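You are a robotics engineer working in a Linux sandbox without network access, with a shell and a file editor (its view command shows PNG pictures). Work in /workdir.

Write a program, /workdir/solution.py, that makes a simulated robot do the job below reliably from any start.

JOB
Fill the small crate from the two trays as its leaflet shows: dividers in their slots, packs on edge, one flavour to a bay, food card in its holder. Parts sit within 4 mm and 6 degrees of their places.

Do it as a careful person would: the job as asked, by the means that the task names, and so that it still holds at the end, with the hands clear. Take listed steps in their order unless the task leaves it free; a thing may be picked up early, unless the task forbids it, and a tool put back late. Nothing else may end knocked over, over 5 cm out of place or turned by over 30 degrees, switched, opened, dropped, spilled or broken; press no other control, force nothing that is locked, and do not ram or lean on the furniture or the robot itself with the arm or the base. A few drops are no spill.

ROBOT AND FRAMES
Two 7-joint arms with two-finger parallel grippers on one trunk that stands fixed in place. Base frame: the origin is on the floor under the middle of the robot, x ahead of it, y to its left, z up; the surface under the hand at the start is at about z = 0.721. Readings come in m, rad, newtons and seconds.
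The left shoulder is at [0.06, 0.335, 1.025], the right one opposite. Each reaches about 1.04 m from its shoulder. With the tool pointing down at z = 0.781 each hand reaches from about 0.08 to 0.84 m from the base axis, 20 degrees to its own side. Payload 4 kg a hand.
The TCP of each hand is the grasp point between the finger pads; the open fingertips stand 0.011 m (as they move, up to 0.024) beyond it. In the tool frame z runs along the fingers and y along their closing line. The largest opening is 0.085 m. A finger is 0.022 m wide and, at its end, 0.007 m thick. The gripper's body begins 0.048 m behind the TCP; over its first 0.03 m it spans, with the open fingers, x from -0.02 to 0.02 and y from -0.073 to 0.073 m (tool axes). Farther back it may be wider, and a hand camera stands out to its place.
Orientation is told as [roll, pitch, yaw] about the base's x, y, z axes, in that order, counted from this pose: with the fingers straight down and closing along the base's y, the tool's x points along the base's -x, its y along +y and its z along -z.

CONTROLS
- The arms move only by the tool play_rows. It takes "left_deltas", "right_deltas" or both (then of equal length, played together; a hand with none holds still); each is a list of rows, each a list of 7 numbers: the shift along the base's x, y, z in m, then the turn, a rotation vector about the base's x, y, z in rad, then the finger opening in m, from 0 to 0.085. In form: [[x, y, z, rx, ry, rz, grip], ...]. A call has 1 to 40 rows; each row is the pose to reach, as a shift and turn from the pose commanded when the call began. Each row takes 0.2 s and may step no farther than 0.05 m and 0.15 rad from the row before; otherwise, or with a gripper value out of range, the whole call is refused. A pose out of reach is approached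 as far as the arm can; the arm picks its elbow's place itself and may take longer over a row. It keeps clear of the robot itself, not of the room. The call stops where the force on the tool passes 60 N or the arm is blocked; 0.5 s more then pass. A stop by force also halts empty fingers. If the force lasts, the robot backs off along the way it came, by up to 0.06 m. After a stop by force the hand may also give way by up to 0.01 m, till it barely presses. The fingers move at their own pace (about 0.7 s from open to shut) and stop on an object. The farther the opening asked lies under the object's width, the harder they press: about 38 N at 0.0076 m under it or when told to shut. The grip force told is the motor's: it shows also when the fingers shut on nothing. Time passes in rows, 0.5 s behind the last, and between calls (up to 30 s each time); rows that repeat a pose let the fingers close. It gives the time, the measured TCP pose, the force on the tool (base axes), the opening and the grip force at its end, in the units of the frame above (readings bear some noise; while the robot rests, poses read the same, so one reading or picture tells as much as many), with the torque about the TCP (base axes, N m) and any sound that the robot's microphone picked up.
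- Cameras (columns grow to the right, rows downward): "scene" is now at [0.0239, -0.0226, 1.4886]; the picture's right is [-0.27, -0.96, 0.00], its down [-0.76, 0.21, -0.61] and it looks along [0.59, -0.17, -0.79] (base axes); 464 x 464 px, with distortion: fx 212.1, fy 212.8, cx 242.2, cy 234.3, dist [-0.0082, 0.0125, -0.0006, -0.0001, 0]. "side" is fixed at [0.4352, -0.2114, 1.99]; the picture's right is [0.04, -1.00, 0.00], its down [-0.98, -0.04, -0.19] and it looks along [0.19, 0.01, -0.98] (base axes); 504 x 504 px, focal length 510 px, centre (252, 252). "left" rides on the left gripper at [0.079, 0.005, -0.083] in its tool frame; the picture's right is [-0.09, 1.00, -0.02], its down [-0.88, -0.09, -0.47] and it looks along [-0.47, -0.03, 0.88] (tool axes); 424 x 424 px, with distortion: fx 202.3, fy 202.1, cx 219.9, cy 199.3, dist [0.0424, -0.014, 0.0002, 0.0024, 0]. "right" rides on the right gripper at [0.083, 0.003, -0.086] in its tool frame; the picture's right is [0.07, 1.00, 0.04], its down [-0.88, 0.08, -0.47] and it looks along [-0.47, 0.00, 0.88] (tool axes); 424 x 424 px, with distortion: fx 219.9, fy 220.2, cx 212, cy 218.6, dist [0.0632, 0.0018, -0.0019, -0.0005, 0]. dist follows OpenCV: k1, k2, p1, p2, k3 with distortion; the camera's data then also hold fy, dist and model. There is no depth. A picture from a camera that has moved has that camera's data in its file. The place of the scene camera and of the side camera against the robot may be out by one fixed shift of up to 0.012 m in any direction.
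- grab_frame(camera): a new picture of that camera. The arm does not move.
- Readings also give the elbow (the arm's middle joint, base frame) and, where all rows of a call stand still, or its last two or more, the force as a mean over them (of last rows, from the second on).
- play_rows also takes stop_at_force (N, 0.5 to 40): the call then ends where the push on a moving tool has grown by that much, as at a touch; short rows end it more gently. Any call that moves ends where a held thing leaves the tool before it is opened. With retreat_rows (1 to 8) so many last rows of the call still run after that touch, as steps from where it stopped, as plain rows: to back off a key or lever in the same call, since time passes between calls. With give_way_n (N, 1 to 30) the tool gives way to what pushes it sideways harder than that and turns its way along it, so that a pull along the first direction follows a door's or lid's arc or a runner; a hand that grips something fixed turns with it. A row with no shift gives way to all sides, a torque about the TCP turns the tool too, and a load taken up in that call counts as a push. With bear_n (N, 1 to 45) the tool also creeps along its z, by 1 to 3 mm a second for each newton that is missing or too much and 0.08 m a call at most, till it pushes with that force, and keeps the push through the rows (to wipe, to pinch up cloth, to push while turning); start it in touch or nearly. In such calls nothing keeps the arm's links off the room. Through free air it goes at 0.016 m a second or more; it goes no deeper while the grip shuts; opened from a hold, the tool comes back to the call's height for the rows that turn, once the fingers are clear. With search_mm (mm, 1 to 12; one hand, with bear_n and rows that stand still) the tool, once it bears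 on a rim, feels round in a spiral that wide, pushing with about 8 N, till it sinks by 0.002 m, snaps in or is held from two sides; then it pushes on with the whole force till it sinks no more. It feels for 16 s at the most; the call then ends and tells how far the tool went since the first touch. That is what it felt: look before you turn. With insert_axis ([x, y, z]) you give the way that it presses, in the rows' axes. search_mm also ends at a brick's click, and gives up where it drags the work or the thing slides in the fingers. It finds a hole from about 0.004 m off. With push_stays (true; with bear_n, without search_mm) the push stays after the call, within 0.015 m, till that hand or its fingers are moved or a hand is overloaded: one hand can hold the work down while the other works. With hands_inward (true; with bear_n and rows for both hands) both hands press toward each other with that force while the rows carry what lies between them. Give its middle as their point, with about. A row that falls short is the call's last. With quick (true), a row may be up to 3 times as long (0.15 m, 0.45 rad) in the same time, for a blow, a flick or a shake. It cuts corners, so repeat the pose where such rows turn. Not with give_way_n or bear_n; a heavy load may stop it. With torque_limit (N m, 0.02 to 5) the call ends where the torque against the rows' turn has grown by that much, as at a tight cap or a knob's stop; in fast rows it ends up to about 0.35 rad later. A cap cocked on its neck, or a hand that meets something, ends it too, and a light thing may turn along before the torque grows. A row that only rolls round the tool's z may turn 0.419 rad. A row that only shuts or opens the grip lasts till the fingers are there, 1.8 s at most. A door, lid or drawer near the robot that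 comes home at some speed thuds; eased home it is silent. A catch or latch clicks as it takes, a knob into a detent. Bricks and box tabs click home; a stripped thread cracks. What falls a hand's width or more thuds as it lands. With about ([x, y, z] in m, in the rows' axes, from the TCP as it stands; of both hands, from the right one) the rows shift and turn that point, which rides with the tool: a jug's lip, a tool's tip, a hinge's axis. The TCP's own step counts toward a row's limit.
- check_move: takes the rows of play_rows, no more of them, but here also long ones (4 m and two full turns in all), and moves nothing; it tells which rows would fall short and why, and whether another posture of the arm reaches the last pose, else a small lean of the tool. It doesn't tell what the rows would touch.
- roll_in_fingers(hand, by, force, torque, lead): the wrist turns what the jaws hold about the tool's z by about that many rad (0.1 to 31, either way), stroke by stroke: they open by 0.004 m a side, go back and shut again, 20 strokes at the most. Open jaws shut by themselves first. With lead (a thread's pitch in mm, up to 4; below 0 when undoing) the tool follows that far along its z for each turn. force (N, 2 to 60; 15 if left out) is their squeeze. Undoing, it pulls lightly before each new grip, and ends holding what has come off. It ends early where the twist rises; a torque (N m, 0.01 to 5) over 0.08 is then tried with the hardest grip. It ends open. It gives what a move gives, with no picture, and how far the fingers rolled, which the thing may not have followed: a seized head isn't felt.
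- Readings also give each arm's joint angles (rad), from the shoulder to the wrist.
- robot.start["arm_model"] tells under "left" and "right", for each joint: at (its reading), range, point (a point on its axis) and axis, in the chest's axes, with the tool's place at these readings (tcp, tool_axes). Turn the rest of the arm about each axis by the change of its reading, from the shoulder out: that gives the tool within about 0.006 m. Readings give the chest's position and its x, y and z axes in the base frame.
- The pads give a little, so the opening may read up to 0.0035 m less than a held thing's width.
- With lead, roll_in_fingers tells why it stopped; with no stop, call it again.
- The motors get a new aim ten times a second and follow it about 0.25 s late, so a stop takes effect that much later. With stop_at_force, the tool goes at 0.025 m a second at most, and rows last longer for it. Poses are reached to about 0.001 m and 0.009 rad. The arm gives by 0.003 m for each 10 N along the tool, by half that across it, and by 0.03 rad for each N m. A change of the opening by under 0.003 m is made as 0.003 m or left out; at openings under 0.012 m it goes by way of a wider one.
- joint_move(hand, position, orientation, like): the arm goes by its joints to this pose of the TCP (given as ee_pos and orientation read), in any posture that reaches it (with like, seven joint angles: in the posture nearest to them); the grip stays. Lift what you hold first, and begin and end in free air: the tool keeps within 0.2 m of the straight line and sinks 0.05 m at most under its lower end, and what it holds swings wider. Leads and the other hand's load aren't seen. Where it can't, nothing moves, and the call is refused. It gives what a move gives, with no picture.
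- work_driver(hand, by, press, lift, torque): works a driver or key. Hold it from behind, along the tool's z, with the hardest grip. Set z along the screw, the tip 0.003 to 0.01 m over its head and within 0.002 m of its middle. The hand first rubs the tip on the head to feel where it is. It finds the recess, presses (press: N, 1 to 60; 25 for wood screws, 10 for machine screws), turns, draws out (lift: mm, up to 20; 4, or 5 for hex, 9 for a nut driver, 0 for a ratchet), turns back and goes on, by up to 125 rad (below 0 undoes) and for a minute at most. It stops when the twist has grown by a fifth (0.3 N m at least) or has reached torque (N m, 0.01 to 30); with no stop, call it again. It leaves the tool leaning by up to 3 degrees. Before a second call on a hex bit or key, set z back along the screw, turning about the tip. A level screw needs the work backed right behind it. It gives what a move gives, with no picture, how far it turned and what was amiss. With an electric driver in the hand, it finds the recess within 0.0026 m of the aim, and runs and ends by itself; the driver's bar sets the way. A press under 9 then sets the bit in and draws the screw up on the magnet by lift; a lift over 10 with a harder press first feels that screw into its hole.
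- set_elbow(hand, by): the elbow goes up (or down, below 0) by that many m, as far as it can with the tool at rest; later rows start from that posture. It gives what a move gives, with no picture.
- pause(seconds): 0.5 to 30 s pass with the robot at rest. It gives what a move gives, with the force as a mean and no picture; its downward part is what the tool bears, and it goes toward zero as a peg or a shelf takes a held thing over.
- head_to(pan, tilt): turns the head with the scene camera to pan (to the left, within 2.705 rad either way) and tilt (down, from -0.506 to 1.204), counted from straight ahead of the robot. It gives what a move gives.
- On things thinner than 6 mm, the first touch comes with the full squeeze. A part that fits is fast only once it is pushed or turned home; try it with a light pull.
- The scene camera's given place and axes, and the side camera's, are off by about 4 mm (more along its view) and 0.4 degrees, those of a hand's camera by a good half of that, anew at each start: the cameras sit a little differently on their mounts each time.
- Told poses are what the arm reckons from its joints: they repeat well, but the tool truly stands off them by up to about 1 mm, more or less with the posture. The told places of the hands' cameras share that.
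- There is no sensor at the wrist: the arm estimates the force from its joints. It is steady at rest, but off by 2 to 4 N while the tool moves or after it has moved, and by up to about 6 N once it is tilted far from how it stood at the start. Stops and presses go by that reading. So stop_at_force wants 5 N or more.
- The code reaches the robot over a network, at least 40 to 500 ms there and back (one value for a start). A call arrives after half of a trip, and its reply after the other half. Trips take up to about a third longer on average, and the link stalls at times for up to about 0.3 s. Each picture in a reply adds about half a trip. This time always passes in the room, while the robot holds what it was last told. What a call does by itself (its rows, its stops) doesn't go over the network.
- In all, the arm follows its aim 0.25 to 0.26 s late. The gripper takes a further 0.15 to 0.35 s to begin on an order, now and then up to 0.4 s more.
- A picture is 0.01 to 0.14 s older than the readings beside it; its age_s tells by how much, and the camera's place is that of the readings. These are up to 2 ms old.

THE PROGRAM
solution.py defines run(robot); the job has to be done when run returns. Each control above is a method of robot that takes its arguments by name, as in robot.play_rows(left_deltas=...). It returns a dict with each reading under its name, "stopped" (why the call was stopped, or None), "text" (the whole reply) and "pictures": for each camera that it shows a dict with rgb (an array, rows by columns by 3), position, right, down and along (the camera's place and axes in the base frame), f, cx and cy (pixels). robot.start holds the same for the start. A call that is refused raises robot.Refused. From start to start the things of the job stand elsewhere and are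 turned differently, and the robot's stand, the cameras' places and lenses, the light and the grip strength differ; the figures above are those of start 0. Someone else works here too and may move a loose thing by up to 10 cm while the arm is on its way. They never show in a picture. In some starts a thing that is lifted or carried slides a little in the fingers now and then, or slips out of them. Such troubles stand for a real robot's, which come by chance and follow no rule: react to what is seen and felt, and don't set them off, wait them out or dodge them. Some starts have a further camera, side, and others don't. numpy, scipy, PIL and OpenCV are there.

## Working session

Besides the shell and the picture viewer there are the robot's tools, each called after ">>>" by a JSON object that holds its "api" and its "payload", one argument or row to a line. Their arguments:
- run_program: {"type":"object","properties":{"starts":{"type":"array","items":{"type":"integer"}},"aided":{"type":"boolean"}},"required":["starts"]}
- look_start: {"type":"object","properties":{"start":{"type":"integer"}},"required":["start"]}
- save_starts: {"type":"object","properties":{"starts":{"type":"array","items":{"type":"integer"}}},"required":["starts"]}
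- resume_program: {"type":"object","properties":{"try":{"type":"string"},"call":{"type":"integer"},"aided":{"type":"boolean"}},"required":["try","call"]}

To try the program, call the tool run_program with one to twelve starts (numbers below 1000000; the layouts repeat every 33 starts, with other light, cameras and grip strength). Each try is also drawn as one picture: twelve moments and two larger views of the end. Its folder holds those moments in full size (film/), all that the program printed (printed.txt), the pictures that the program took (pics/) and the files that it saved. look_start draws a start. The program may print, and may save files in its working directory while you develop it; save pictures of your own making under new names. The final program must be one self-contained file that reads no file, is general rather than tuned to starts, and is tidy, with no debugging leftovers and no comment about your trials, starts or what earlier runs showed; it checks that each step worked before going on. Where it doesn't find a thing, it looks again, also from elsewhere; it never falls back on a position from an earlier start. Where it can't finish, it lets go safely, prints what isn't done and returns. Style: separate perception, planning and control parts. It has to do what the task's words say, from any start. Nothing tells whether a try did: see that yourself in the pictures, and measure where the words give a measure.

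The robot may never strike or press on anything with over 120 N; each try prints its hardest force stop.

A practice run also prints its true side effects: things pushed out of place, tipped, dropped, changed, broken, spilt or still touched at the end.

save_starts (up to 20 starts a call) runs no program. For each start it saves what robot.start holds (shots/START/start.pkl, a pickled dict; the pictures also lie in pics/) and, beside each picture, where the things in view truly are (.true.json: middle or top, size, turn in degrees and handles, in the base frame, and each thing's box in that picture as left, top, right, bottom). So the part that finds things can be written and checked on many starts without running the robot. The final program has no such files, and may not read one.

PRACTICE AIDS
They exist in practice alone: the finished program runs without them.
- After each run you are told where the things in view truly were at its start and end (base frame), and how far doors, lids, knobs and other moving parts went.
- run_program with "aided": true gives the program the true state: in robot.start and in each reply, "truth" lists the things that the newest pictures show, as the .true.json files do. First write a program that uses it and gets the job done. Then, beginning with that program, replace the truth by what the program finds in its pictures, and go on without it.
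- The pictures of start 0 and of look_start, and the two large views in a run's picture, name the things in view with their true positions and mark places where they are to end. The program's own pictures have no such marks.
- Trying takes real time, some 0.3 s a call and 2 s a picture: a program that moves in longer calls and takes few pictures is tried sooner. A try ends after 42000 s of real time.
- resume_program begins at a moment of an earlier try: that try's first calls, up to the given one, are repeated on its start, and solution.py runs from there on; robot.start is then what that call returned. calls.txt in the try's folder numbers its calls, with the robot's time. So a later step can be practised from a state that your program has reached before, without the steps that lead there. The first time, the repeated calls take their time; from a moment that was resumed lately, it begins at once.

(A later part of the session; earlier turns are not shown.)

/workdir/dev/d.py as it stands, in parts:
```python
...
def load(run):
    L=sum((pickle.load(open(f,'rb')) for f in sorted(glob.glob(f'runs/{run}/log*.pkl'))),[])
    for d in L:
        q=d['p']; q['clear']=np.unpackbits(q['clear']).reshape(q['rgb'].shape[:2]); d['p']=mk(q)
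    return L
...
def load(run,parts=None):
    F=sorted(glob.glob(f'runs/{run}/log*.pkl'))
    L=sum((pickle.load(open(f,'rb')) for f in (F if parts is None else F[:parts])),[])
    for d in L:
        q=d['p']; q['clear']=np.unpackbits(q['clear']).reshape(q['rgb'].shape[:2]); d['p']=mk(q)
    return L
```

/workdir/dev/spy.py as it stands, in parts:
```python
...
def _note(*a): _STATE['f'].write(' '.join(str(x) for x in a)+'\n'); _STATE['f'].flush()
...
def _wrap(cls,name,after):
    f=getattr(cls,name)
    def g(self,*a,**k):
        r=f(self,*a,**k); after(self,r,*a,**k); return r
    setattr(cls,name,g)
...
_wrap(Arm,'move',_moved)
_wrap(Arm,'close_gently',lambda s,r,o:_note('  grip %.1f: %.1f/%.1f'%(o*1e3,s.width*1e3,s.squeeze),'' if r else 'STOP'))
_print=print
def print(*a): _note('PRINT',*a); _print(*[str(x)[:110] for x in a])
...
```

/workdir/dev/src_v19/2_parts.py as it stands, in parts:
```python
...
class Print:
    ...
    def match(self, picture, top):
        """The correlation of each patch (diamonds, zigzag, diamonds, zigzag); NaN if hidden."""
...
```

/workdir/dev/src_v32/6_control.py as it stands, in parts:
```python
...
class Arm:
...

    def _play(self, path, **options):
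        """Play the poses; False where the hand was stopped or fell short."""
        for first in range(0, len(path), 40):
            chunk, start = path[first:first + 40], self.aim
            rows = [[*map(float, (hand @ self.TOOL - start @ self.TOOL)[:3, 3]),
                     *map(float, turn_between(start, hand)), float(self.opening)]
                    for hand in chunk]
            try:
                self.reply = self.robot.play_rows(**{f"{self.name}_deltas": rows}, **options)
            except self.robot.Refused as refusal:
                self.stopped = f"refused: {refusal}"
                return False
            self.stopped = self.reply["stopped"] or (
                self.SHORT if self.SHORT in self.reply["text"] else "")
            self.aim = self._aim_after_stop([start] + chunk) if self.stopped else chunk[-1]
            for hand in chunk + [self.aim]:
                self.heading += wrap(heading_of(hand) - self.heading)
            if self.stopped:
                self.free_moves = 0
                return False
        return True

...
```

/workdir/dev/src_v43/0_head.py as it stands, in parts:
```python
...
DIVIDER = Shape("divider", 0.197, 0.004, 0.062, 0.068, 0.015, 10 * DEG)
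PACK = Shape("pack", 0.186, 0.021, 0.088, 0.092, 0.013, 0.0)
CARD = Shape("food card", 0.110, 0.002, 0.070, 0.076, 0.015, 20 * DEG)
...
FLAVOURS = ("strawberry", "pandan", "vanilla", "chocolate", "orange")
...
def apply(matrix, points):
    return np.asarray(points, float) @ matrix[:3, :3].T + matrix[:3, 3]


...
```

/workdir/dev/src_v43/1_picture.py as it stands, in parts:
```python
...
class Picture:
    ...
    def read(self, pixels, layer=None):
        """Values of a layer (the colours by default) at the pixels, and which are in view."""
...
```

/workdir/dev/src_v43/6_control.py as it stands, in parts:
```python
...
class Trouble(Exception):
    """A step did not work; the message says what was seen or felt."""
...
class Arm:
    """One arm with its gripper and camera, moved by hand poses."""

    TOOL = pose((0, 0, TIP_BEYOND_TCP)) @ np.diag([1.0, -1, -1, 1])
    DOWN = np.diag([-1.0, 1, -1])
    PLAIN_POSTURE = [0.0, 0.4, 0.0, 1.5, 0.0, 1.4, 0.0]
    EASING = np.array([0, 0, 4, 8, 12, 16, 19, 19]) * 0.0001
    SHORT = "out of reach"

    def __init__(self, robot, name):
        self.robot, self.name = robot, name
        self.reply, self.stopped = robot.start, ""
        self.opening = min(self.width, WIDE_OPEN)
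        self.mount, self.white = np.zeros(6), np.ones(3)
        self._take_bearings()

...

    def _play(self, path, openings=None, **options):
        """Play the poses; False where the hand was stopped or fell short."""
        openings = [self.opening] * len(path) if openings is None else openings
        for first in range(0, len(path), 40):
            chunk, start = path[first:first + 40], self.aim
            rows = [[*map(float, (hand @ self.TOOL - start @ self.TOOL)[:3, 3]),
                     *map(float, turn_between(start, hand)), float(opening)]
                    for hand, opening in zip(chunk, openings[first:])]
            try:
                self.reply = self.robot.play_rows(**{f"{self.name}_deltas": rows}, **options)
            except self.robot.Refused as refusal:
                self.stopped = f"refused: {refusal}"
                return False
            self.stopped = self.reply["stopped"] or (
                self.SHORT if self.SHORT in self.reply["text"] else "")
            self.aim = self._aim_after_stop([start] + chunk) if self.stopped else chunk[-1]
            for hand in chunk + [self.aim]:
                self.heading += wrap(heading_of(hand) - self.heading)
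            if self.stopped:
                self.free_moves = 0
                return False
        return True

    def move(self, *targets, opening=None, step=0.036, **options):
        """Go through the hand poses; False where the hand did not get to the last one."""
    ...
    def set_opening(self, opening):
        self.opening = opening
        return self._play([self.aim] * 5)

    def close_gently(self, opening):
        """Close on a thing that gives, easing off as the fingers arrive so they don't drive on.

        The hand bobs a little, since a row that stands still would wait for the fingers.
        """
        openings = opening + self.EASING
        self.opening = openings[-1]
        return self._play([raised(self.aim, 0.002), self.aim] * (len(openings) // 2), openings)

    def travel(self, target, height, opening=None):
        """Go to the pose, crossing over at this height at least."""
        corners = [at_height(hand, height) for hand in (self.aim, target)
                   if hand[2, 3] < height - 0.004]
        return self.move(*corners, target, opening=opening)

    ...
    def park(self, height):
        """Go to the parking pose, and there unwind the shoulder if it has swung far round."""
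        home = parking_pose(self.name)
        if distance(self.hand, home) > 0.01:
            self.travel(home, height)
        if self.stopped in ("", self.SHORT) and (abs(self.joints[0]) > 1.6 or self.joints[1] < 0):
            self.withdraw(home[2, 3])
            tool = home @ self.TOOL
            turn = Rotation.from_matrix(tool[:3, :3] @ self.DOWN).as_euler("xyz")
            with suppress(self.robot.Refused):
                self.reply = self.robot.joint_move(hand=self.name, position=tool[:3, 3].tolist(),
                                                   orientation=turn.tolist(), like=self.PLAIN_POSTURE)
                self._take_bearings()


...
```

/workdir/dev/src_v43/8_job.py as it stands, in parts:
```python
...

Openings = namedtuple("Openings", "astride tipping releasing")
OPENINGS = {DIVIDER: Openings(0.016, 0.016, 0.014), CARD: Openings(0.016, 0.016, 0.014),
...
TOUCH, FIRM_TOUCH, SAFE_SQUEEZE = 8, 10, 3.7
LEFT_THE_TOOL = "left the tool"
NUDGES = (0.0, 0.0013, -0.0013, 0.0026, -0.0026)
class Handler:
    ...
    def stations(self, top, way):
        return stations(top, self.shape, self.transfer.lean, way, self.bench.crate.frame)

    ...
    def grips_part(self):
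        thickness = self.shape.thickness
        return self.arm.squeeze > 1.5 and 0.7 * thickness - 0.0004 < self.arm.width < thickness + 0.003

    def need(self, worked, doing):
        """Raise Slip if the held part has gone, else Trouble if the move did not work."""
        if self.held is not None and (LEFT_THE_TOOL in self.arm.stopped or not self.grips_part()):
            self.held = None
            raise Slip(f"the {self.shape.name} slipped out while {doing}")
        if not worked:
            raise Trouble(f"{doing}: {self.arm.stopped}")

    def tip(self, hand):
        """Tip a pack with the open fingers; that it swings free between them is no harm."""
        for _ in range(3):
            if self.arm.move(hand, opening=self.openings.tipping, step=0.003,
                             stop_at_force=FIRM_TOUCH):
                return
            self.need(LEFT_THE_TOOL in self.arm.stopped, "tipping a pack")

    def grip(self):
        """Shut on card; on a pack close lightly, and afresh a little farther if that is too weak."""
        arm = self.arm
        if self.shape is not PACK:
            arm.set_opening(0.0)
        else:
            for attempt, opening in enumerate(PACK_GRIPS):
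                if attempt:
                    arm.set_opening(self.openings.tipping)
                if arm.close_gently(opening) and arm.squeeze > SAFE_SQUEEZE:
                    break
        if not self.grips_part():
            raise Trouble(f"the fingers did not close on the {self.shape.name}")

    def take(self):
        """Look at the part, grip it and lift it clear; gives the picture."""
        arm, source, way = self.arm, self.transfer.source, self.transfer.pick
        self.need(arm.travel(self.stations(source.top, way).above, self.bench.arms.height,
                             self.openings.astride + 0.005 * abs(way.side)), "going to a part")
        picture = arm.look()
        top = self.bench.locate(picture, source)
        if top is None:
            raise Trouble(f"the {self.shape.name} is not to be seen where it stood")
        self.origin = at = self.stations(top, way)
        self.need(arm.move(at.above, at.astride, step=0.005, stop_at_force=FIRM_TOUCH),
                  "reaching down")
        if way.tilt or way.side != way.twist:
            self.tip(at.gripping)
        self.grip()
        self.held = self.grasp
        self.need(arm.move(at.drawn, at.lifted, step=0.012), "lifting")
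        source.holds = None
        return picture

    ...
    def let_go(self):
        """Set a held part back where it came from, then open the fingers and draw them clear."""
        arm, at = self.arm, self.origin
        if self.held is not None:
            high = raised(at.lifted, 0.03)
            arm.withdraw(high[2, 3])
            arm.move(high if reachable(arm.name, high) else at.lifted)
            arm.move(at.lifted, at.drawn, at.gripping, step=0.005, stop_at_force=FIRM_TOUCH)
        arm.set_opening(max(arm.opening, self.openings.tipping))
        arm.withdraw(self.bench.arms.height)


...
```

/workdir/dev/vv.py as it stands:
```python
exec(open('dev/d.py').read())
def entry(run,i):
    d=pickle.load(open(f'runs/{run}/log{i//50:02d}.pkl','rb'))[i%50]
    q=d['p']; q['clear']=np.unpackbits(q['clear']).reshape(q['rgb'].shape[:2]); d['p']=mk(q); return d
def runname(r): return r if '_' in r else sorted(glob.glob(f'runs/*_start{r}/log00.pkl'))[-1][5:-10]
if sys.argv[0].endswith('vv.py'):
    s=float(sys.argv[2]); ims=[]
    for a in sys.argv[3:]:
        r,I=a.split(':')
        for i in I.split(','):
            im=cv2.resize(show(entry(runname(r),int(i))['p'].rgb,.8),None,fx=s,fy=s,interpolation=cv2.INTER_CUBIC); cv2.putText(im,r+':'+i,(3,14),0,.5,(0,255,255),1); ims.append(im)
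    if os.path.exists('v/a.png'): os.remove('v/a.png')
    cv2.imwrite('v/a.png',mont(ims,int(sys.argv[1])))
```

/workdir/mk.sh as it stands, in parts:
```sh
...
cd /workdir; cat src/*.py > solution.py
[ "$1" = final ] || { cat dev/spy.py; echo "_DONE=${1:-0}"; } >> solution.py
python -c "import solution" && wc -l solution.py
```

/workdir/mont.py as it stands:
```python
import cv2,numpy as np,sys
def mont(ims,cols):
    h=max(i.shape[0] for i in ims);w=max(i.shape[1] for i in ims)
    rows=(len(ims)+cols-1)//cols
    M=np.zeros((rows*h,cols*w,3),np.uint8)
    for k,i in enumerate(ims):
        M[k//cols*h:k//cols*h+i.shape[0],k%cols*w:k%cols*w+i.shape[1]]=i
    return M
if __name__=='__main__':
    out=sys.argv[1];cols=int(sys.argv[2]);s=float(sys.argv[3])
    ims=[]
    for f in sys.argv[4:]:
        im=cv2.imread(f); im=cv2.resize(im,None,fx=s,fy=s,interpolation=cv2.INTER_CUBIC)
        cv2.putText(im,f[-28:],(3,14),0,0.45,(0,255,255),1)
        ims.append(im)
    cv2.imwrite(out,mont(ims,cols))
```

```bash
cd /workdir && cat dev/d.py | head -40; cat > dev/t36.py <<'E'
exec(open('dev/vv.py').read())
import re
rows=[]
for run in sorted(glob.glob('runs/043_start*')):
    run=run[5:]; L=open(f'runs/{run}/notes.txt').read().split('\n')
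    logs={}
    for i,l in enumerate(L):
        m=re.match(r'T call (\d+) t (\S+) (.*?) (left|right) lean (\d+) \[(.*?)\]',l)
        if not m or m[3] not in FLAVOURS or 'locate #' not in L[i+1]: continue
        k=int(re.search(r'#(\d+)',L[i+1])[1]); bad='reaching down' in ' '.join(L[i+2:i+5]) and 'grip' not in L[i+2]
        if k//50 not in logs: logs={k//50:pickle.load(open(f'runs/{run}/log{k//50:02d}.pkl','rb'))}
        d=logs[k//50][k%50]; top=d['spots'][0][1]; way=[float(x) for x in m[6].split()]
        ys=sorted(round(apply(np.linalg.inv(top),t['centre'])[1]*1e3,1) for t in d['truth'] if 'pack' in t['name'] and abs(apply(np.linalg.inv(top),t['centre'])[0])<.05)
        ys=[float(y) for y in ys if abs(y)<55]
        nb=min([abs(y) for y in ys if abs(y)>20],default=99)
        rows.append((nb,bad,run[-3:],int(m[5]),way[1],ys))
for r in sorted(rows):
    if r[1] or r[0]<39.3: print(*r)
print([(r[0],r[3]) for r in sorted(rows) if r[3]>=25 and r[0]<50 and not r[1]])
E
python dev/t36.py
```

```text
import sys,pickle,time,glob,os; sys.path.insert(0,'.')
exec(''.join(open(f).read() for f in sorted(glob.glob('src/*.py'))))
from mont import mont
np.set_printoptions(precision=2,suppress=True,linewidth=170)
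def mk(d):
    p=Picture.__new__(Picture); p.__dict__.update(d); p.rgb=p.rgb.astype(np.float32); p.clear=p.clear.astype(np.float32); p.white=d['tone'][0] if 'tone' in d else d['white']; return p
def un(p):
    d={k:v for k,v in p.__dict__.items() if k!='grey'}; d['rgb']=d['rgb'].astype(np.uint8); d['clear']=d['clear'].astype(np.uint8); return d
def show(im,g=0.7): return (np.clip(im/255.,0,1)**g*255).astype(np.uint8)[:,:,::-1].copy()
def surveys():
    for f in sorted(glob.glob('v/cal_*.pkl')):
        crate,out,T=pickle.load(open(f,'rb')); yield f[6:-4],crate,[(t,mk(d)) for t,d in out],T
def top(t):
    h={'card divider':.031,'food card':.035}.get(t['name'],.044)
    return pose(np.array(t['centre'])+[0,0,h],t['yaw']*DEG)

import json
def truth(s):
    th={}
    for c in ['scene','side','left','right']:
        try:
            for t in json.load(open(f'shots/{s}/pics/000_{c}.true.json'))['things']:
                th[(t['name'],tuple(t['centre']))]=t
        except FileNotFoundError: pass
    return list(th.values())
def true_crate(T):
    cr=[t for t in T if 'small' in t['name']][0]
    return pose(np.array(cr['centre'])-[0,0,.05],wrap(cr['yaw']+90,180)*DEG)@pose((.004,0,0))
def load(run):
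    L=sum((pickle.load(open(f,'rb')) for f in sorted(glob.glob(f'runs/{run}/log*.pkl'))),[])
    for d in L:
        q=d['p']; q['clear']=np.unpackbits(q['clear']).reshape(q['rgb'].shape[:2]); d['p']=mk(q)
    return L
def calibrated(L):
    for h in SIDES:
        last=[d['p'] for d in L if d['arm']==h and d['tag']]
        if last:
            m=relative(last[0].told,last[0].camera)
            for d in L:
                if d['arm']==h and not d['tag']: d['p'].camera=d['p'].told@m; d['p'].white=last[0].white
37.6 True 118 30 -0.0 [-37.6, -0.1]
38.0 False 118 10 18.0 [-38.0, 1.5]
38.7 False 203 25 -0.0 [-38.7]
38.7 False 216 5 -0.0 [-38.7, 1.3, 41.3]
38.8 False 118 30 -0.0 [-38.8, -0.5]
38.9 False 134 0 -0.0 [-40.7, -0.3, 38.9]
39.0 False 134 0 -0.0 [-40.5, -0.2, 39.0]
39.0 False 203 0 -0.0 [-39.0, 0.4, 40.7]
39.0 False 207 20 -0.0 [-1.0, 39.0]
39.0 True 120 25 -4.0 [-41.6, -1.8, 39.0]
39.1 False 118 20 -0.0 [-39.1, 0.4, 41.0]
39.1 False 120 25 -0.0 [-40.6, -0.8, 39.1]
39.1 False 134 0 -0.0 [-40.4, -0.1, 39.1]
39.1 False 216 10 -0.0 [-39.1]
39.1 True 120 25 -4.0 [-41.5, -1.7, 39.1]
39.2 False 118 10 -0.0 [-39.2]
39.2 False 120 45 -1.0 [-40.5, -0.7, 39.2]
39.2 False 134 0 -0.0 [-40.3, -0.1, 39.2]
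39.2 False 134 0 -0.0 [-40.3, 0.0, 39.2]
39.2 False 207 15 -0.0 [-39.2]
39.2 False 222 5 -0.0 [-39.9, 0.1, 39.2]
39.3 True 120 25 -4.0 [-41.4, -1.5, 39.3]
39.3 True 120 25 -0.0 [-40.4, -0.5, 39.3]
39.3 True 222 5 -0.0 [-39.9, 0.2, 39.3]
39.4 True 120 25 -4.0 [-41.3, -1.4, 39.4]
39.8 True 200 25 -0.0 [-39.8, -0.0]
39.8 True 200 25 -0.0 [-39.8, 0.0]
[(38.7, 25), (38.8, 30), (39.1, 25), (39.2, 45), (39.6, 45), (39.7, 45), (39.8, 30), (39.9, 25), (40.1, 25), (40.2, 35), (40.6, 30)]
```

```bash
cd /workdir && cat dev/ed.py; python - <<'E'
exec(open('dev/ed.py').read())
import re
p='src/6_control.py'; s=open(p).read()
s=s.replace("    EASING = np.array([0, 0, 4, 8, 12, 16, 19, 19]) * 0.0001\n","")
s=s.replace("def _play(self, path, openings=None, **options):","def _play(self, path, **options):")
s=s.replace("        openings = [self.opening] * len(path) if openings is None else openings\n","")
s=s.replace("""float(opening)]
                    for hand, opening in zip(chunk, openings[first:])]""","""float(self.opening)]
                    for hand in chunk]""")
a=s.index("    def close_gently"); b=s.index("    def travel")
s=s[:a]+'''    def open_afresh(self, opening):
        """Open from shut: the fingers move by whole millimetres from where they last stopped."""
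        return self.set_opening(0.0) and self.set_opening(opening)

'''+s[b:]
open(p,'w').write(s)
p='src/8_job.py'; s=open(p).read()
a=s.index("Openings = "); b=s.index("LEFT_THE_TOOL =")
s=s[:a]+'''Openings = namedtuple("Openings", "astride gripping releasing")
OPENINGS = {DIVIDER: Openings(0.016, [0.0], 0.014), CARD: Openings(0.016, [0.0], 0.014),
            PACK: Openings(0.030, [0.01915, 0.01815, 0.01715], 0.026)}
TOUCH, FIRM_TOUCH, SAFE_SQUEEZE = 8, 10, 4
'''+s[b:]
s=s.replace("""            if self.arm.move(hand, opening=self.openings.tipping, step=0.003,
                             stop_at_force=FIRM_TOUCH):""","""            if self.arm.move(hand, step=0.003, stop_at_force=FIRM_TOUCH):""")
a=s.index("    def grip(self)"); b=s.index("        if not self.grips_part():\n            raise Trouble(f\"the fingers")
s=s[:a]+'''    def grip(self):
        """Close the fingers, and afresh a little farther where the squeeze is too weak.

        A pack is soft, and fingers that stop short of the opening asked drive on with full force.
        So its openings lie just over whole millimetres, which the fingers do reach.
        """
        arm, astride = self.arm, self.arm.opening
        for opening in self.openings.gripping:
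            if arm.opening != astride:
                arm.set_opening(astride)
            if arm.set_opening(opening) and arm.squeeze > SAFE_SQUEEZE:
                break
'''+s[b:]
s=s.replace("""        self.need(arm.travel(self.stations(source.top, way).above, self.bench.arms.height,
                             self.openings.astride + 0.005 * abs(way.side)), "going to a part")
""","""        self.need(arm.travel(self.stations(source.top, way).above, self.bench.arms.height)
                  and arm.open_afresh(self.openings.astride + 0.013 * abs(way.side)),
                  "going to a part")
""")
s=s.replace("max(arm.opening, self.openings.tipping)","max(arm.opening, self.openings.astride)")
open(p,'w').write(s)
p='dev/spy.py'; s=open(p).read()
s=s.replace("_wrap(Arm,'close_gently',lambda s,r,o:_note(","_wrap(Arm,'set_opening',lambda s,r,o:.017<o<.0195 and abs(o*1e3%1-.15)<.01 and _note(")
open(p,'w').write(s)
E
./mk.sh; grep -h -B1 "PRINT.*slipped" runs/0{19,32,43}_*/notes.txt | grep -v "^--" | sed 's/stopped in//; s/PRINT//; s/: what it held.*tip//; s/the thing.*tip//' | cut -c1-200 | paste - - | sed 's/\[[^]]*\] \[[^]]*\] tip/tip/' | cut -c1-220
```

```text
def sub(f,a,b):
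    s=open(f).read(); assert s.count(a)==1,(f,a,s.count(a)); open(f,'w').write(s.replace(a,b))
def between(f,a,b,new):
    s=open(f).read(); i=s.index(a); j=s.index(b,i+1) if b else len(s); open(f,'w').write(s[:i]+new+s[j:])
1689 solution.py
  ! 73 left t 198.5  row 6 (left hand): the held thing left the tool; the commanded p tip [ -3.  39. 161.]	 divider 2: the divider slipped out while bringing a divider in
  ! 179 left t 471.5  row 5 (left hand): the held thing left the tool; the commanded p tip [-178.  383.  147.]	 strawberry pack 1: the pack slipped out while lifting
  ! 403 right t 1020.7  row 8 (right hand): the held thing left the tool; the commanded  tip [-113. -342.  177.]	 pandan pack 1: the pack slipped out while lifting
  ! 107 right t 321.3  row 5 (right hand): the held thing left the tool; the commanded  tip [ -80. -339.  147.]	 strawberry pack 1: the pack slipped out while lifting
  ! 121 left t 307.1  row 5 (left hand): the held thing left the tool; the commanded p tip [-168.  352.  141.]	 strawberry pack 2: the pack slipped out while lifting
  ! 128 left t 320.5  row 6 (left hand): the held thing left the tool; the commanded p tip [-167.  352.  152.]	 strawberry pack 2: the pack slipped out while lifting
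  ! 325 right t 746.7  row 8 (right hand): the held thing left the tool; the commanded  tip [-77. 233. 213.]	 pandan pack 3: the pack slipped out while carrying
  ! 68 right t 172.0  row 5 (right hand): the held thing left the tool; the commanded  tip [-163. -113.  124.]	 divider 2: the divider slipped out while lifting
  ! 101 right t 249.1  row 5 (right hand): the held thing left the tool; the commanded  tip [-163.   85.  124.]	 divider 4: the divider slipped out while lifting
  ! 82 left t 223.1  row 5 (left hand): the held thing left the tool; the commanded p tip [-203.  -89.  120.]	 divider 3: the divider slipped out while lifting
  ! 143 right t 376.3  row 5 (right hand): the held thing left the tool; the commanded  tip [ -28. -334.  140.]	 strawberry pack 3: the pack slipped out while lifting
  ! 134 right t 339.8  row 6 (right hand): the held thing left the tool; the commanded  tip [-49. 336. 150.]	 strawberry pack 3: the pack slipped out while lifting
  ! 163 left t 436.3  row 5 (left hand): the held thing left the tool; the commanded p tip [-127.  408.  143.]	 pandan pack 2: the pack slipped out while lifting
  ! 134 left t 328.9  row 5 (left hand): the held thing left the tool; the commanded p tip [-68. 362. 148.]	 strawberry pack 3: the pack slipped out while lifting
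  ! 168 right t 405.6  row 5 (right hand): the held thing left the tool; the commanded  tip [  19. -340.  144.]	 pandan pack 2: the pack slipped out while lifting
  ! 69 left t 179.3  row 6 (left hand): the held thing left the tool; the commanded p tip [-161.  105.  133.]	 divider 2: the divider slipped out while lifting
  ! 245 left t 594.8  row 5 (left hand): the held thing left the tool; the commanded p tip [-210. -368.  145.]	 chocolate pack 2: the pack slipped out while lifting
  ! 522 left t 1324.5  row 3 (left hand): the held thing left the tool; the commanded p tip [ 47. 391. 119.]	 pandan pack 3: the pack slipped out while lifting
  ! 82 left t 221.1  row 6 (left hand): the held thing left the tool; the commanded p tip [-191. -104.  126.]	 divider 3: the divider slipped out while lifting
  ! 96 right t 253.1  row 5 (right hand): the held thing left the tool; the commanded  tip [-163.  -99.  123.]	 divider 4: the divider slipped out while lifting
  ! 209 left t 528.1  row 6 (left hand): the held thing left the tool; the commanded p tip [-218.  360.  158.]	 vanilla pack 1: the pack slipped out while lifting
  ! 322 right t 869.4  row 5 (right hand): the held thing left the tool; the commanded  tip [ -79. -347.  146.]	 chocolate pack 2: the pack slipped out while lifting
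```

>>> {"api": "run_program", "payload": {
  "starts": [118,120,134,137,207,222,303,308,314,325],
  "aided": true
}}

```text
start 118: the program ran to its end; ended at 996 s after 422 calls; force stops 0; side effects: none; picture: runs/048_start118/film.png
truly, at the start (base frame, m): small blue crate middle [0.766, -0.211, 0.762], turned -99.0 degrees; card divider middle [0.628, -0.08, 0.749], turned -99.0 degrees; card divider middle [0.594, -0.293, 0.749], turned 81.0 degrees; card divider middle [0.6, -0.075, 0.749], turned -99.0 degrees; card divider middle [0.566, -0.288, 0.749], turned 81.0 degrees; food card middle [0.564, -0.169, 0.753], turned 83.0 degrees; vanilla tray pack middle [0.624, 0.171, 0.76], turned -99.0 degrees; strawberry tray pack middle [0.664, 0.164, 0.76], turned -99.0 degrees; pandan tray pack middle [0.703, 0.158, 0.76], turned -99.0 degrees; chocolate tray pack middle [0.743, 0.151, 0.76], turned -99.0 degrees; strawberry tray pack middle [0.782, 0.145, 0.76], turned -99.0 degrees; orange tray pack middle [0.822, 0.138, 0.76], turned -99.0 degrees; vanilla tray pack middle [0.861, 0.131, 0.76], turned 81.0 degrees; pandan tray pack middle [0.9, 0.125, 0.76], turned 81.0 degrees; chocolate tray pack middle [0.543, -0.529, 0.76], turned 83.0 degrees; pandan tray pack middle [0.742, -0.552, 0.76], turned 83.0 degrees
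truly, at the end (base frame, m): small blue crate middle [0.767, -0.211, 0.762], turned -99.0 degrees; card divider middle [0.753, -0.327, 0.747], turned 171.0 degrees; card divider middle [0.778, -0.173, 0.747], turned -9.0 degrees; card divider middle [0.766, -0.25, 0.747], turned 171.0 degrees; card divider middle [0.791, -0.096, 0.747], turned -9.0 degrees; food card middle [0.656, -0.193, 0.799], turned 81.0 degrees; vanilla tray pack middle [0.773, -0.212, 0.76], turned 170.0 degrees; strawberry tray pack middle [0.797, -0.057, 0.76], turned 171.0 degrees; pandan tray pack middle [0.785, -0.133, 0.76], turned 171.0 degrees; chocolate tray pack middle [0.755, -0.312, 0.76], turned 171.0 degrees; strawberry tray pack middle [0.795, -0.081, 0.76], turned 171.0 degrees; orange tray pack middle [0.747, -0.365, 0.76], turned -9.0 degrees; vanilla tray pack middle [0.769, -0.236, 0.76], turned 171.0 degrees; pandan tray pack middle [0.781, -0.158, 0.76], turned -9.0 degrees; chocolate tray pack middle [0.764, -0.265, 0.76], turned -10.0 degrees; pandan tray pack middle [0.788, -0.11, 0.76], turned 171.0 degrees
divider 2: the divider slipped out while lifting
The crate is filled.

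start 120: the program ran to its end; ended at 1236 s after 491 calls; force stops 0; side effects: none; picture: runs/048_start120/film.png
truly, at the start (base frame, m): small blue crate middle [0.756, -0.208, 0.76], turned -100.0 degrees; card divider middle [0.62, -0.075, 0.747], turned -100.0 degrees; card divider middle [0.583, -0.288, 0.747], turned 80.0 degrees; card divider middle [0.592, -0.07, 0.747], turned -100.0 degrees; card divider middle [0.555, -0.283, 0.747], turned 80.0 degrees; food card middle [0.537, -0.164, 0.751], turned 80.0 degrees; vanilla tray pack middle [0.635, 0.249, 0.758], turned -108.0 degrees; strawberry tray pack middle [0.673, 0.237, 0.758], turned -108.0 degrees; pandan tray pack middle [0.711, 0.225, 0.758], turned -108.0 degrees; chocolate tray pack middle [0.749, 0.212, 0.758], turned -108.0 degrees; strawberry tray pack middle [0.788, 0.2, 0.758], turned -108.0 degrees; orange tray pack middle [0.826, 0.188, 0.758], turned -108.0 degrees; vanilla tray pack middle [0.512, -0.502, 0.758], turned -101.0 degrees; pandan tray pack middle [0.902, 0.162, 0.758], turned 72.0 degrees; chocolate tray pack middle [0.629, -0.528, 0.758], turned -103.0 degrees; pandan tray pack middle [0.59, -0.52, 0.758], turned -103.0 degrees
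truly, at the end (base frame, m): small blue crate middle [0.756, -0.209, 0.76], turned -100.0 degrees; card divider middle [0.741, -0.325, 0.745], turned 170.0 degrees; card divider middle [0.768, -0.171, 0.745], turned -10.0 degrees; card divider middle [0.754, -0.247, 0.745], turned 170.0 degrees; card divider middle [0.782, -0.094, 0.745], turned -10.0 degrees; food card middle [0.645, -0.189, 0.797], turned 80.0 degrees; vanilla tray pack middle [0.756, -0.233, 0.758], turned 170.0 degrees; strawberry tray pack middle [0.786, -0.056, 0.758], turned 171.0 degrees; pandan tray pack middle [0.774, -0.133, 0.758], turned 170.0 degrees; chocolate tray pack middle [0.743, -0.31, 0.758], turned 170.0 degrees; strawberry tray pack middle [0.784, -0.081, 0.758], turned 170.0 degrees; orange tray pack middle [0.734, -0.363, 0.758], turned -9.0 degrees; vanilla tray pack middle [0.765, -0.186, 0.758], turned 170.0 degrees; pandan tray pack middle [0.769, -0.156, 0.758], turned -10.0 degrees; chocolate tray pack middle [0.751, -0.262, 0.758], turned 170.0 degrees; pandan tray pack middle [0.778, -0.109, 0.758], turned 170.0 degrees
divider 2: the divider slipped out while lowering
divider 3: the divider slipped out while lifting
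The crate is filled.

start 134: the program ran to its end; ended at 899 s after 374 calls; force stops 0; side effects: none; picture: runs/048_start134/film.png
truly, at the start (base frame, m): small blue crate middle [0.684, 0.119, 0.769], turned -83.0 degrees; card divider middle [0.516, 0.209, 0.756], turned -83.0 degrees; card divider middle [0.541, -0.006, 0.756], turned 97.0 degrees; card divider middle [0.487, 0.205, 0.756], turned -83.0 degrees; card divider middle [0.512, -0.009, 0.756], turned 97.0 degrees; food card middle [0.471, 0.095, 0.76], turned 97.0 degrees; vanilla tray pack middle [0.446, 0.439, 0.767], turned -83.0 degrees; strawberry tray pack middle [0.486, 0.444, 0.767], turned -83.0 degrees; pandan tray pack middle [0.526, 0.448, 0.767], turned -83.0 degrees; chocolate tray pack middle [0.566, 0.453, 0.767], turned -83.0 degrees; strawberry tray pack middle [0.605, 0.457, 0.767], turned -83.0 degrees; orange tray pack middle [0.645, 0.462, 0.767], turned -83.0 degrees; vanilla tray pack middle [0.685, 0.467, 0.767], turned 97.0 degrees; pandan tray pack middle [0.725, 0.471, 0.767], turned 97.0 degrees; chocolate tray pack middle [0.644, -0.241, 0.767], turned 100.0 degrees; pandan tray pack middle [0.605, -0.249, 0.767], turned -78.0 degrees
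truly, at the end (base frame, m): small blue crate middle [0.684, 0.119, 0.769], turned -83.0 degrees; card divider middle [0.684, 0.159, 0.754], turned -174.0 degrees; card divider middle [0.702, 0.004, 0.754], turned 6.0 degrees; card divider middle [0.676, 0.237, 0.754], turned -173.0 degrees; card divider middle [0.693, 0.082, 0.754], turned -174.0 degrees; food card middle [0.573, 0.106, 0.806], turned -83.0 degrees; vanilla tray pack middle [0.687, 0.145, 0.767], turned -174.0 degrees; strawberry tray pack middle [0.669, 0.301, 0.767], turned -174.0 degrees; pandan tray pack middle [0.677, 0.222, 0.767], turned -173.0 degrees; chocolate tray pack middle [0.695, 0.067, 0.767], turned -174.0 degrees; strawberry tray pack middle [0.671, 0.276, 0.767], turned -174.0 degrees; orange tray pack middle [0.708, -0.06, 0.767], turned -173.0 degrees; vanilla tray pack middle [0.689, 0.12, 0.767], turned 6.0 degrees; pandan tray pack middle [0.68, 0.198, 0.767], turned 7.0 degrees; chocolate tray pack middle [0.698, 0.043, 0.767], turned 7.0 degrees; pandan tray pack middle [0.682, 0.173, 0.767], turned -174.0 degrees
The crate is filled.

start 137: the program ran to its end; ended at 975 s after 370 calls; force stops 0; side effects: none; picture: runs/048_start137/film.png
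truly, at the start (base frame, m): small blue crate middle [0.7, 0.029, 0.779], turned -84.0 degrees; card divider middle [0.526, 0.133, 0.766], turned -82.0 degrees; card divider middle [0.554, -0.081, 0.766], turned 98.0 degrees; card divider middle [0.497, 0.129, 0.766], turned -82.0 degrees; card divider middle [0.525, -0.085, 0.766], turned 98.0 degrees; food card middle [0.475, 0.021, 0.77], turned 98.0 degrees; vanilla tray pack middle [0.451, 0.368, 0.777], turned -82.0 degrees; strawberry tray pack middle [0.491, 0.373, 0.777], turned -82.0 degrees; pandan tray pack middle [0.53, 0.379, 0.777], turned -82.0 degrees; chocolate tray pack middle [0.57, 0.385, 0.777], turned -82.0 degrees; strawberry tray pack middle [0.61, 0.39, 0.777], turned -82.0 degrees; orange tray pack middle [0.649, 0.396, 0.777], turned -82.0 degrees; vanilla tray pack middle [0.614, -0.321, 0.777], turned 98.0 degrees; pandan tray pack middle [0.728, 0.407, 0.777], turned 98.0 degrees; chocolate tray pack middle [0.733, -0.305, 0.777], turned 97.0 degrees; pandan tray pack middle [0.689, 0.401, 0.777], turned 98.0 degrees
truly, at the end (base frame, m): small blue crate middle [0.7, 0.029, 0.779], turned -84.0 degrees; card divider middle [0.7, 0.069, 0.764], turned -174.0 degrees; card divider middle [0.717, -0.087, 0.764], turned 6.0 degrees; card divider middle [0.692, 0.146, 0.764], turned -174.0 degrees; card divider middle [0.708, -0.009, 0.764], turned 6.0 degrees; food card middle [0.588, 0.017, 0.816], turned -84.0 degrees; vanilla tray pack middle [0.702, 0.053, 0.777], turned -174.0 degrees; strawberry tray pack middle [0.685, 0.209, 0.777], turned -174.0 degrees; pandan tray pack middle [0.692, 0.131, 0.777], turned -174.0 degrees; chocolate tray pack middle [0.715, -0.073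, 0.777], turned -174.0 degrees; strawberry tray pack middle [0.688, 0.185, 0.777], turned -174.0 degrees; orange tray pack middle [0.724, -0.15, 0.777], turned -174.0 degrees; vanilla tray pack middle [0.707, 0.005, 0.777], turned 6.0 degrees; pandan tray pack middle [0.699, 0.083, 0.777], turned 6.0 degrees; chocolate tray pack middle [0.711, -0.048, 0.777], turned 6.0 degrees; pandan tray pack middle [0.696, 0.107, 0.777], turned 6.0 degrees
The crate is filled.

start 207: the program ran to its end; ended at 888 s after 369 calls; force stops 0; side effects: none; picture: runs/048_start207/film.png
truly, at the start (base frame, m): small blue crate middle [0.678, -0.008, 0.773], turned -86.0 degrees; card divider middle [0.515, 0.089, 0.76], turned -86.0 degrees; card divider middle [0.529, -0.126, 0.76], turned 94.0 degrees; card divider middle [0.486, 0.087, 0.76], turned -86.0 degrees; card divider middle [0.5, -0.128, 0.76], turned 94.0 degrees; food card middle [0.464, -0.022, 0.764], turned -86.0 degrees; vanilla tray pack middle [0.457, 0.323, 0.771], turned -86.0 degrees; strawberry tray pack middle [0.497, 0.326, 0.771], turned -86.0 degrees; pandan tray pack middle [0.537, 0.328, 0.771], turned -86.0 degrees; chocolate tray pack middle [0.577, 0.331, 0.771], turned -86.0 degrees; strawberry tray pack middle [0.617, 0.333, 0.771], turned -86.0 degrees; orange tray pack middle [0.657, 0.336, 0.771], turned -86.0 degrees; vanilla tray pack middle [0.739, -0.339, 0.771], turned -83.0 degrees; pandan tray pack middle [0.659, -0.349, 0.771], turned -83.0 degrees; chocolate tray pack middle [0.697, 0.338, 0.771], turned -87.0 degrees; pandan tray pack middle [0.54, -0.362, 0.771], turned -85.0 degrees
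truly, at the end (base frame, m): small blue crate middle [0.679, -0.008, 0.773], turned -86.0 degrees; card divider middle [0.691, -0.125, 0.758], turned -176.0 degrees; card divider middle [0.686, -0.047, 0.758], turned 4.0 degrees; card divider middle [0.676, 0.109, 0.758], turned -176.0 degrees; card divider middle [0.681, 0.031, 0.758], turned 4.0 degrees; food card middle [0.566, -0.016, 0.81], turned -86.0 degrees; vanilla tray pack middle [0.682, 0.015, 0.771], turned -176.0 degrees; strawberry tray pack middle [0.672, 0.172, 0.771], turned -176.0 degrees; pandan tray pack middle [0.677, 0.094, 0.771], turned -176.0 degrees; chocolate tray pack middle [0.687, -0.085, 0.771], turned -176.0 degrees; strawberry tray pack middle [0.672, 0.147, 0.771], turned -176.0 degrees; orange tray pack middle [0.693, -0.163, 0.771], turned -176.0 degrees; vanilla tray pack middle [0.684, -0.033, 0.771], turned -176.0 degrees; pandan tray pack middle [0.68, 0.046, 0.771], turned -176.0 degrees; chocolate tray pack middle [0.69, -0.11, 0.771], turned -176.0 degrees; pandan tray pack middle [0.678, 0.069, 0.771], turned -176.0 degrees
The crate is filled.

start 222: the program ran to its end; ended at 1203 s after 453 calls; force stops 0; side effects: none; picture: runs/048_start222/film.png
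truly, at the start (base frame, m): small blue crate middle [0.699, -0.074, 0.779], turned -93.0 degrees; card divider middle [0.548, 0.043, 0.766], turned -93.0 degrees; card divider middle [0.536, -0.173, 0.766], turned 87.0 degrees; card divider middle [0.519, 0.044, 0.766], turned -93.0 degrees; card divider middle [0.507, -0.171, 0.766], turned 87.0 degrees; food card middle [0.484, -0.062, 0.77], turned 87.0 degrees; vanilla tray pack middle [0.523, 0.299, 0.777], turned -86.0 degrees; strawberry tray pack middle [0.563, 0.302, 0.777], turned -86.0 degrees; pandan tray pack middle [0.603, 0.305, 0.777], turned -86.0 degrees; chocolate tray pack middle [0.643, 0.307, 0.777], turned -86.0 degrees; strawberry tray pack middle [0.682, 0.31, 0.777], turned -86.0 degrees; orange tray pack middle [0.722, 0.312, 0.777], turned -86.0 degrees; vanilla tray pack middle [0.802, 0.319, 0.777], turned -86.0 degrees; pandan tray pack middle [0.762, 0.314, 0.777], turned -86.0 degrees; chocolate tray pack middle [0.605, -0.416, 0.777], turned 82.0 degrees; pandan tray pack middle [0.526, -0.405, 0.777], turned 82.0 degrees
truly, at the end (base frame, m): small blue crate middle [0.699, -0.074, 0.779], turned -93.0 degrees; card divider middle [0.698, -0.191, 0.764], turned 177.0 degrees; card divider middle [0.702, -0.113, 0.764], turned -3.0 degrees; card divider middle [0.71, 0.043, 0.764], turned 177.0 degrees; card divider middle [0.706, -0.035, 0.764], turned -3.0 degrees; food card middle [0.587, -0.067, 0.816], turned 87.0 degrees; vanilla tray pack middle [0.703, -0.075, 0.777], turned 177.0 degrees; strawberry tray pack middle [0.714, 0.106, 0.777], turned 176.0 degrees; pandan tray pack middle [0.71, 0.028, 0.777], turned 176.0 degrees; chocolate tray pack middle [0.698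, -0.176, 0.777], turned 176.0 degrees; strawberry tray pack middle [0.712, 0.081, 0.777], turned 176.0 degrees; orange tray pack middle [0.694, -0.254, 0.777], turned -3.0 degrees; vanilla tray pack middle [0.702, -0.1, 0.777], turned -4.0 degrees; pandan tray pack middle [0.707, -0.021, 0.777], turned -3.0 degrees; chocolate tray pack middle [0.7, -0.152, 0.777], turned -4.0 degrees; pandan tray pack middle [0.708, 0.002, 0.777], turned -3.0 degrees
divider 4: the divider slipped out while bringing a divider in
The crate is filled.

start 303: the program ran to its end; ended at 918 s after 378 calls; force stops 0; side effects: none; picture: runs/048_start303/film.png
truly, at the start (base frame, m): small blue crate middle [0.746, 0.112, 0.773], turned -82.0 degrees; card divider middle [0.555, 0.194, 0.76], turned -80.0 degrees; card divider middle [0.592, -0.019, 0.76], turned 100.0 degrees; card divider middle [0.527, 0.189, 0.76], turned -80.0 degrees; card divider middle [0.563, -0.024, 0.76], turned 100.0 degrees; food card middle [0.516, 0.078, 0.764], turned 100.0 degrees; vanilla tray pack middle [0.473, 0.42, 0.771], turned -80.0 degrees; strawberry tray pack middle [0.513, 0.427, 0.771], turned -80.0 degrees; pandan tray pack middle [0.552, 0.434, 0.771], turned -80.0 degrees; chocolate tray pack middle [0.592, 0.44, 0.771], turned -80.0 degrees; strawberry tray pack middle [0.631, 0.447, 0.771], turned -80.0 degrees; orange tray pack middle [0.67, 0.454, 0.771], turned -80.0 degrees; vanilla tray pack middle [0.749, 0.467, 0.771], turned -80.0 degrees; pandan tray pack middle [0.71, 0.46, 0.771], turned -80.0 degrees; chocolate tray pack middle [0.572, -0.252, 0.771], turned 98.0 degrees; pandan tray pack middle [0.651, -0.241, 0.771], turned -82.0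 degrees
truly, at the end (base frame, m): small blue crate middle [0.746, 0.112, 0.773], turned -82.0 degrees; card divider middle [0.745, 0.151, 0.758], turned -172.0 degrees; card divider middle [0.768, -0.003, 0.758], turned 8.0 degrees; card divider middle [0.733, 0.228, 0.758], turned -172.0 degrees; card divider middle [0.757, 0.074, 0.758], turned -172.0 degrees; food card middle [0.635, 0.095, 0.81], turned -82.0 degrees; vanilla tray pack middle [0.748, 0.136, 0.771], turned -171.0 degrees; strawberry tray pack middle [0.725, 0.291, 0.771], turned -172.0 degrees; pandan tray pack middle [0.736, 0.214, 0.771], turned -172.0 degrees; chocolate tray pack middle [0.759, 0.059, 0.771], turned -172.0 degrees; strawberry tray pack middle [0.728, 0.267, 0.771], turned -171.0 degrees; orange tray pack middle [0.774, -0.042, 0.771], turned -172.0 degrees; vanilla tray pack middle [0.751, 0.113, 0.771], turned -172.0 degrees; pandan tray pack middle [0.739, 0.19, 0.771], turned -171.0 degrees; chocolate tray pack middle [0.762, 0.035, 0.771], turned 9.0 degrees; pandan tray pack middle [0.742, 0.165, 0.771], turned 8.0 degrees
The crate is filled.

start 308: the program ran to its end; ended at 1411 s after 546 calls; force stops 0; side effects: none; picture: runs/048_start308/film.png
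truly, at the start (base frame, m): small blue crate middle [0.711, 0.022, 0.771], turned -94.0 degrees; card divider middle [0.544, 0.154, 0.758], turned -92.0 degrees; card divider middle [0.52, -0.061, 0.758], turned 83.0 degrees; card divider middle [0.515, 0.156, 0.758], turned -92.0 degrees; card divider middle [0.489, -0.067, 0.758], turned 84.0 degrees; food card middle [0.481, 0.049, 0.762], turned 88.0 degrees; vanilla tray pack middle [0.511, 0.41, 0.769], turned -86.0 degrees; strawberry tray pack middle [0.551, 0.413, 0.769], turned -86.0 degrees; pandan tray pack middle [0.591, 0.416, 0.769], turned -86.0 degrees; chocolate tray pack middle [0.63, 0.419, 0.769], turned -86.0 degrees; strawberry tray pack middle [0.67, 0.422, 0.769], turned -86.0 degrees; orange tray pack middle [0.71, 0.425, 0.769], turned -86.0 degrees; vanilla tray pack middle [0.75, 0.427, 0.769], turned 94.0 degrees; pandan tray pack middle [0.553, -0.297, 0.769], turned 86.0 degrees; chocolate tray pack middle [0.473, -0.29, 0.769], turned 85.0 degrees; pandan tray pack middle [0.513, -0.293, 0.769], turned 85.0 degrees
truly, at the end (base frame, m): small blue crate middle [0.726, 0.026, 0.771], turned -96.0 degrees; card divider middle [0.735, 0.064, 0.756], turned 173.0 degrees; card divider middle [0.718, -0.091, 0.756], turned -6.0 degrees; card divider middle [0.744, 0.141, 0.756], turned 174.0 degrees; card divider middle [0.727, -0.014, 0.756], turned -7.0 degrees; food card middle [0.614, 0.039, 0.808], turned 83.0 degrees; vanilla tray pack middle [0.733, 0.049, 0.769], turned 173.0 degrees; strawberry tray pack middle [0.751, 0.204, 0.769], turned 173.0 degrees; pandan tray pack middle [0.742, 0.127, 0.769], turned 173.0 degrees; chocolate tray pack middle [0.719, -0.076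, 0.769], turned 173.0 degrees; strawberry tray pack middle [0.748, 0.18, 0.769], turned 173.0 degrees; orange tray pack middle [0.712, -0.13, 0.769], turned 173.0 degrees; vanilla tray pack middle [0.73, 0.026, 0.769], turned -6.0 degrees; pandan tray pack middle [0.738, 0.078, 0.769], turned -6.0 degrees; chocolate tray pack middle [0.725, -0.028, 0.769], turned -7.0 degrees; pandan tray pack middle [0.74, 0.103, 0.769], turned -6.0 degrees
divider 1: the divider does not go down into its seat
divider 1: the divider does not go down into its seat
The crate is filled.

start 314: the program ran to its end; ended at 865 s after 361 calls; force stops 0; side effects: none; picture: runs/048_start314/film.png
truly, at the start (base frame, m): small blue crate middle [0.639, 0.217, 0.768], turned -76.0 degrees; card divider middle [0.46, 0.282, 0.755], turned -76.0 degrees; card divider middle [0.514, 0.073, 0.755], turned 104.0 degrees; card divider middle [0.432, 0.275, 0.755], turned -76.0 degrees; card divider middle [0.472, 0.069, 0.755], turned 103.0 degrees; food card middle [0.431, 0.163, 0.759], turned 104.0 degrees; vanilla tray pack middle [0.36, 0.501, 0.766], turned -76.0 degrees; strawberry tray pack middle [0.398, 0.511, 0.766], turned -76.0 degrees; pandan tray pack middle [0.437, 0.521, 0.766], turned -76.0 degrees; chocolate tray pack middle [0.476, 0.531, 0.766], turned -76.0 degrees; strawberry tray pack middle [0.515, 0.541, 0.766], turned -76.0 degrees; orange tray pack middle [0.553, 0.551, 0.766], turned -76.0 degrees; vanilla tray pack middle [0.718, -0.114, 0.766], turned -67.0 degrees; pandan tray pack middle [0.571, -0.177, 0.766], turned -67.0 degrees; chocolate tray pack middle [0.534, -0.193, 0.766], turned 114.0 degrees; pandan tray pack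 middle [0.645, -0.146, 0.766], turned -67.0 degrees
truly, at the end (base frame, m): small blue crate middle [0.639, 0.217, 0.768], turned -76.0 degrees; card divider middle [0.634, 0.256, 0.753], turned -166.0 degrees; card divider middle [0.673, 0.105, 0.753], turned -165.0 degrees; card divider middle [0.615, 0.332, 0.753], turned -166.0 degrees; card divider middle [0.654, 0.181, 0.753], turned -166.0 degrees; food card middle [0.53, 0.19, 0.805], turned -76.0 degrees; vanilla tray pack middle [0.637, 0.241, 0.766], turned -165.0 degrees; strawberry tray pack middle [0.598, 0.392, 0.766], turned -165.0 degrees; pandan tray pack middle [0.618, 0.317, 0.766], turned -165.0 degrees; chocolate tray pack middle [0.657, 0.165, 0.766], turned -165.0 degrees; strawberry tray pack middle [0.604, 0.37, 0.766], turned -166.0 degrees; orange tray pack middle [0.676, 0.09, 0.766], turned -166.0 degrees; vanilla tray pack middle [0.649, 0.195, 0.766], turned 14.0 degrees; pandan tray pack middle [0.624, 0.293, 0.766], turned 14.0 degrees; chocolate tray pack middle [0.663, 0.142, 0.766], turned -165.0 degrees; pandan tray pack middle [0.63, 0.27, 0.766], turned 14.0 degrees
The crate is filled.

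start 325: the program ran to its end; ended at 994 s after 396 calls; force stops 0; side effects: none; picture: runs/048_start325/film.png
truly, at the start (base frame, m): small blue crate middle [0.729, -0.017, 0.768], turned -85.0 degrees; card divider middle [0.562, 0.083, 0.755], turned -85.0 degrees; card divider middle [0.581, -0.132, 0.755], turned 95.0 degrees; card divider middle [0.533, 0.081, 0.755], turned -85.0 degrees; card divider middle [0.552, -0.134, 0.755], turned 95.0 degrees; food card middle [0.514, -0.029, 0.759], turned 95.0 degrees; vanilla tray pack middle [0.505, 0.319, 0.766], turned -75.0 degrees; strawberry tray pack middle [0.543, 0.33, 0.766], turned -75.0 degrees; pandan tray pack middle [0.582, 0.34, 0.766], turned -75.0 degrees; chocolate tray pack middle [0.621, 0.35, 0.766], turned -75.0 degrees; strawberry tray pack middle [0.659, 0.36, 0.766], turned -75.0 degrees; orange tray pack middle [0.698, 0.37, 0.766], turned -75.0 degrees; vanilla tray pack middle [0.775, 0.392, 0.766], turned -75.0 degrees; pandan tray pack middle [0.737, 0.379, 0.766], turned -75.0 degrees; chocolate tray pack middle [0.769, -0.376, 0.766], turned -84.0 degrees; pandan tray pack middle [0.689, -0.383, 0.766], turned 96.0 degrees
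truly, at the end (base frame, m): small blue crate middle [0.729, -0.017, 0.768], turned -86.0 degrees; card divider middle [0.731, 0.023, 0.753], turned -176.0 degrees; card divider middle [0.743, -0.133, 0.753], turned 4.0 degrees; card divider middle [0.725, 0.1, 0.753], turned -176.0 degrees; card divider middle [0.737, -0.056, 0.753], turned 5.0 degrees; food card middle [0.617, -0.025, 0.805], turned 94.0 degrees; vanilla tray pack middle [0.731, 0.007, 0.766], turned -176.0 degrees; strawberry tray pack middle [0.719, 0.163, 0.766], turned -175.0 degrees; pandan tray pack middle [0.726, 0.085, 0.766], turned -176.0 degrees; chocolate tray pack middle [0.74, -0.119, 0.766], turned -176.0 degrees; strawberry tray pack middle [0.721, 0.138, 0.766], turned -175.0 degrees; orange tray pack middle [0.748, -0.197, 0.766], turned -175.0 degrees; vanilla tray pack middle [0.735, -0.04, 0.766], turned 4.0 degrees; pandan tray pack middle [0.728, 0.061, 0.766], turned -175.0 degrees; chocolate tray pack middle [0.74, -0.094, 0.766], turned 4.0 degrees; pandan tray pack middle [0.73, 0.038, 0.766], turned 5.0 degrees
The crate is filled.
```

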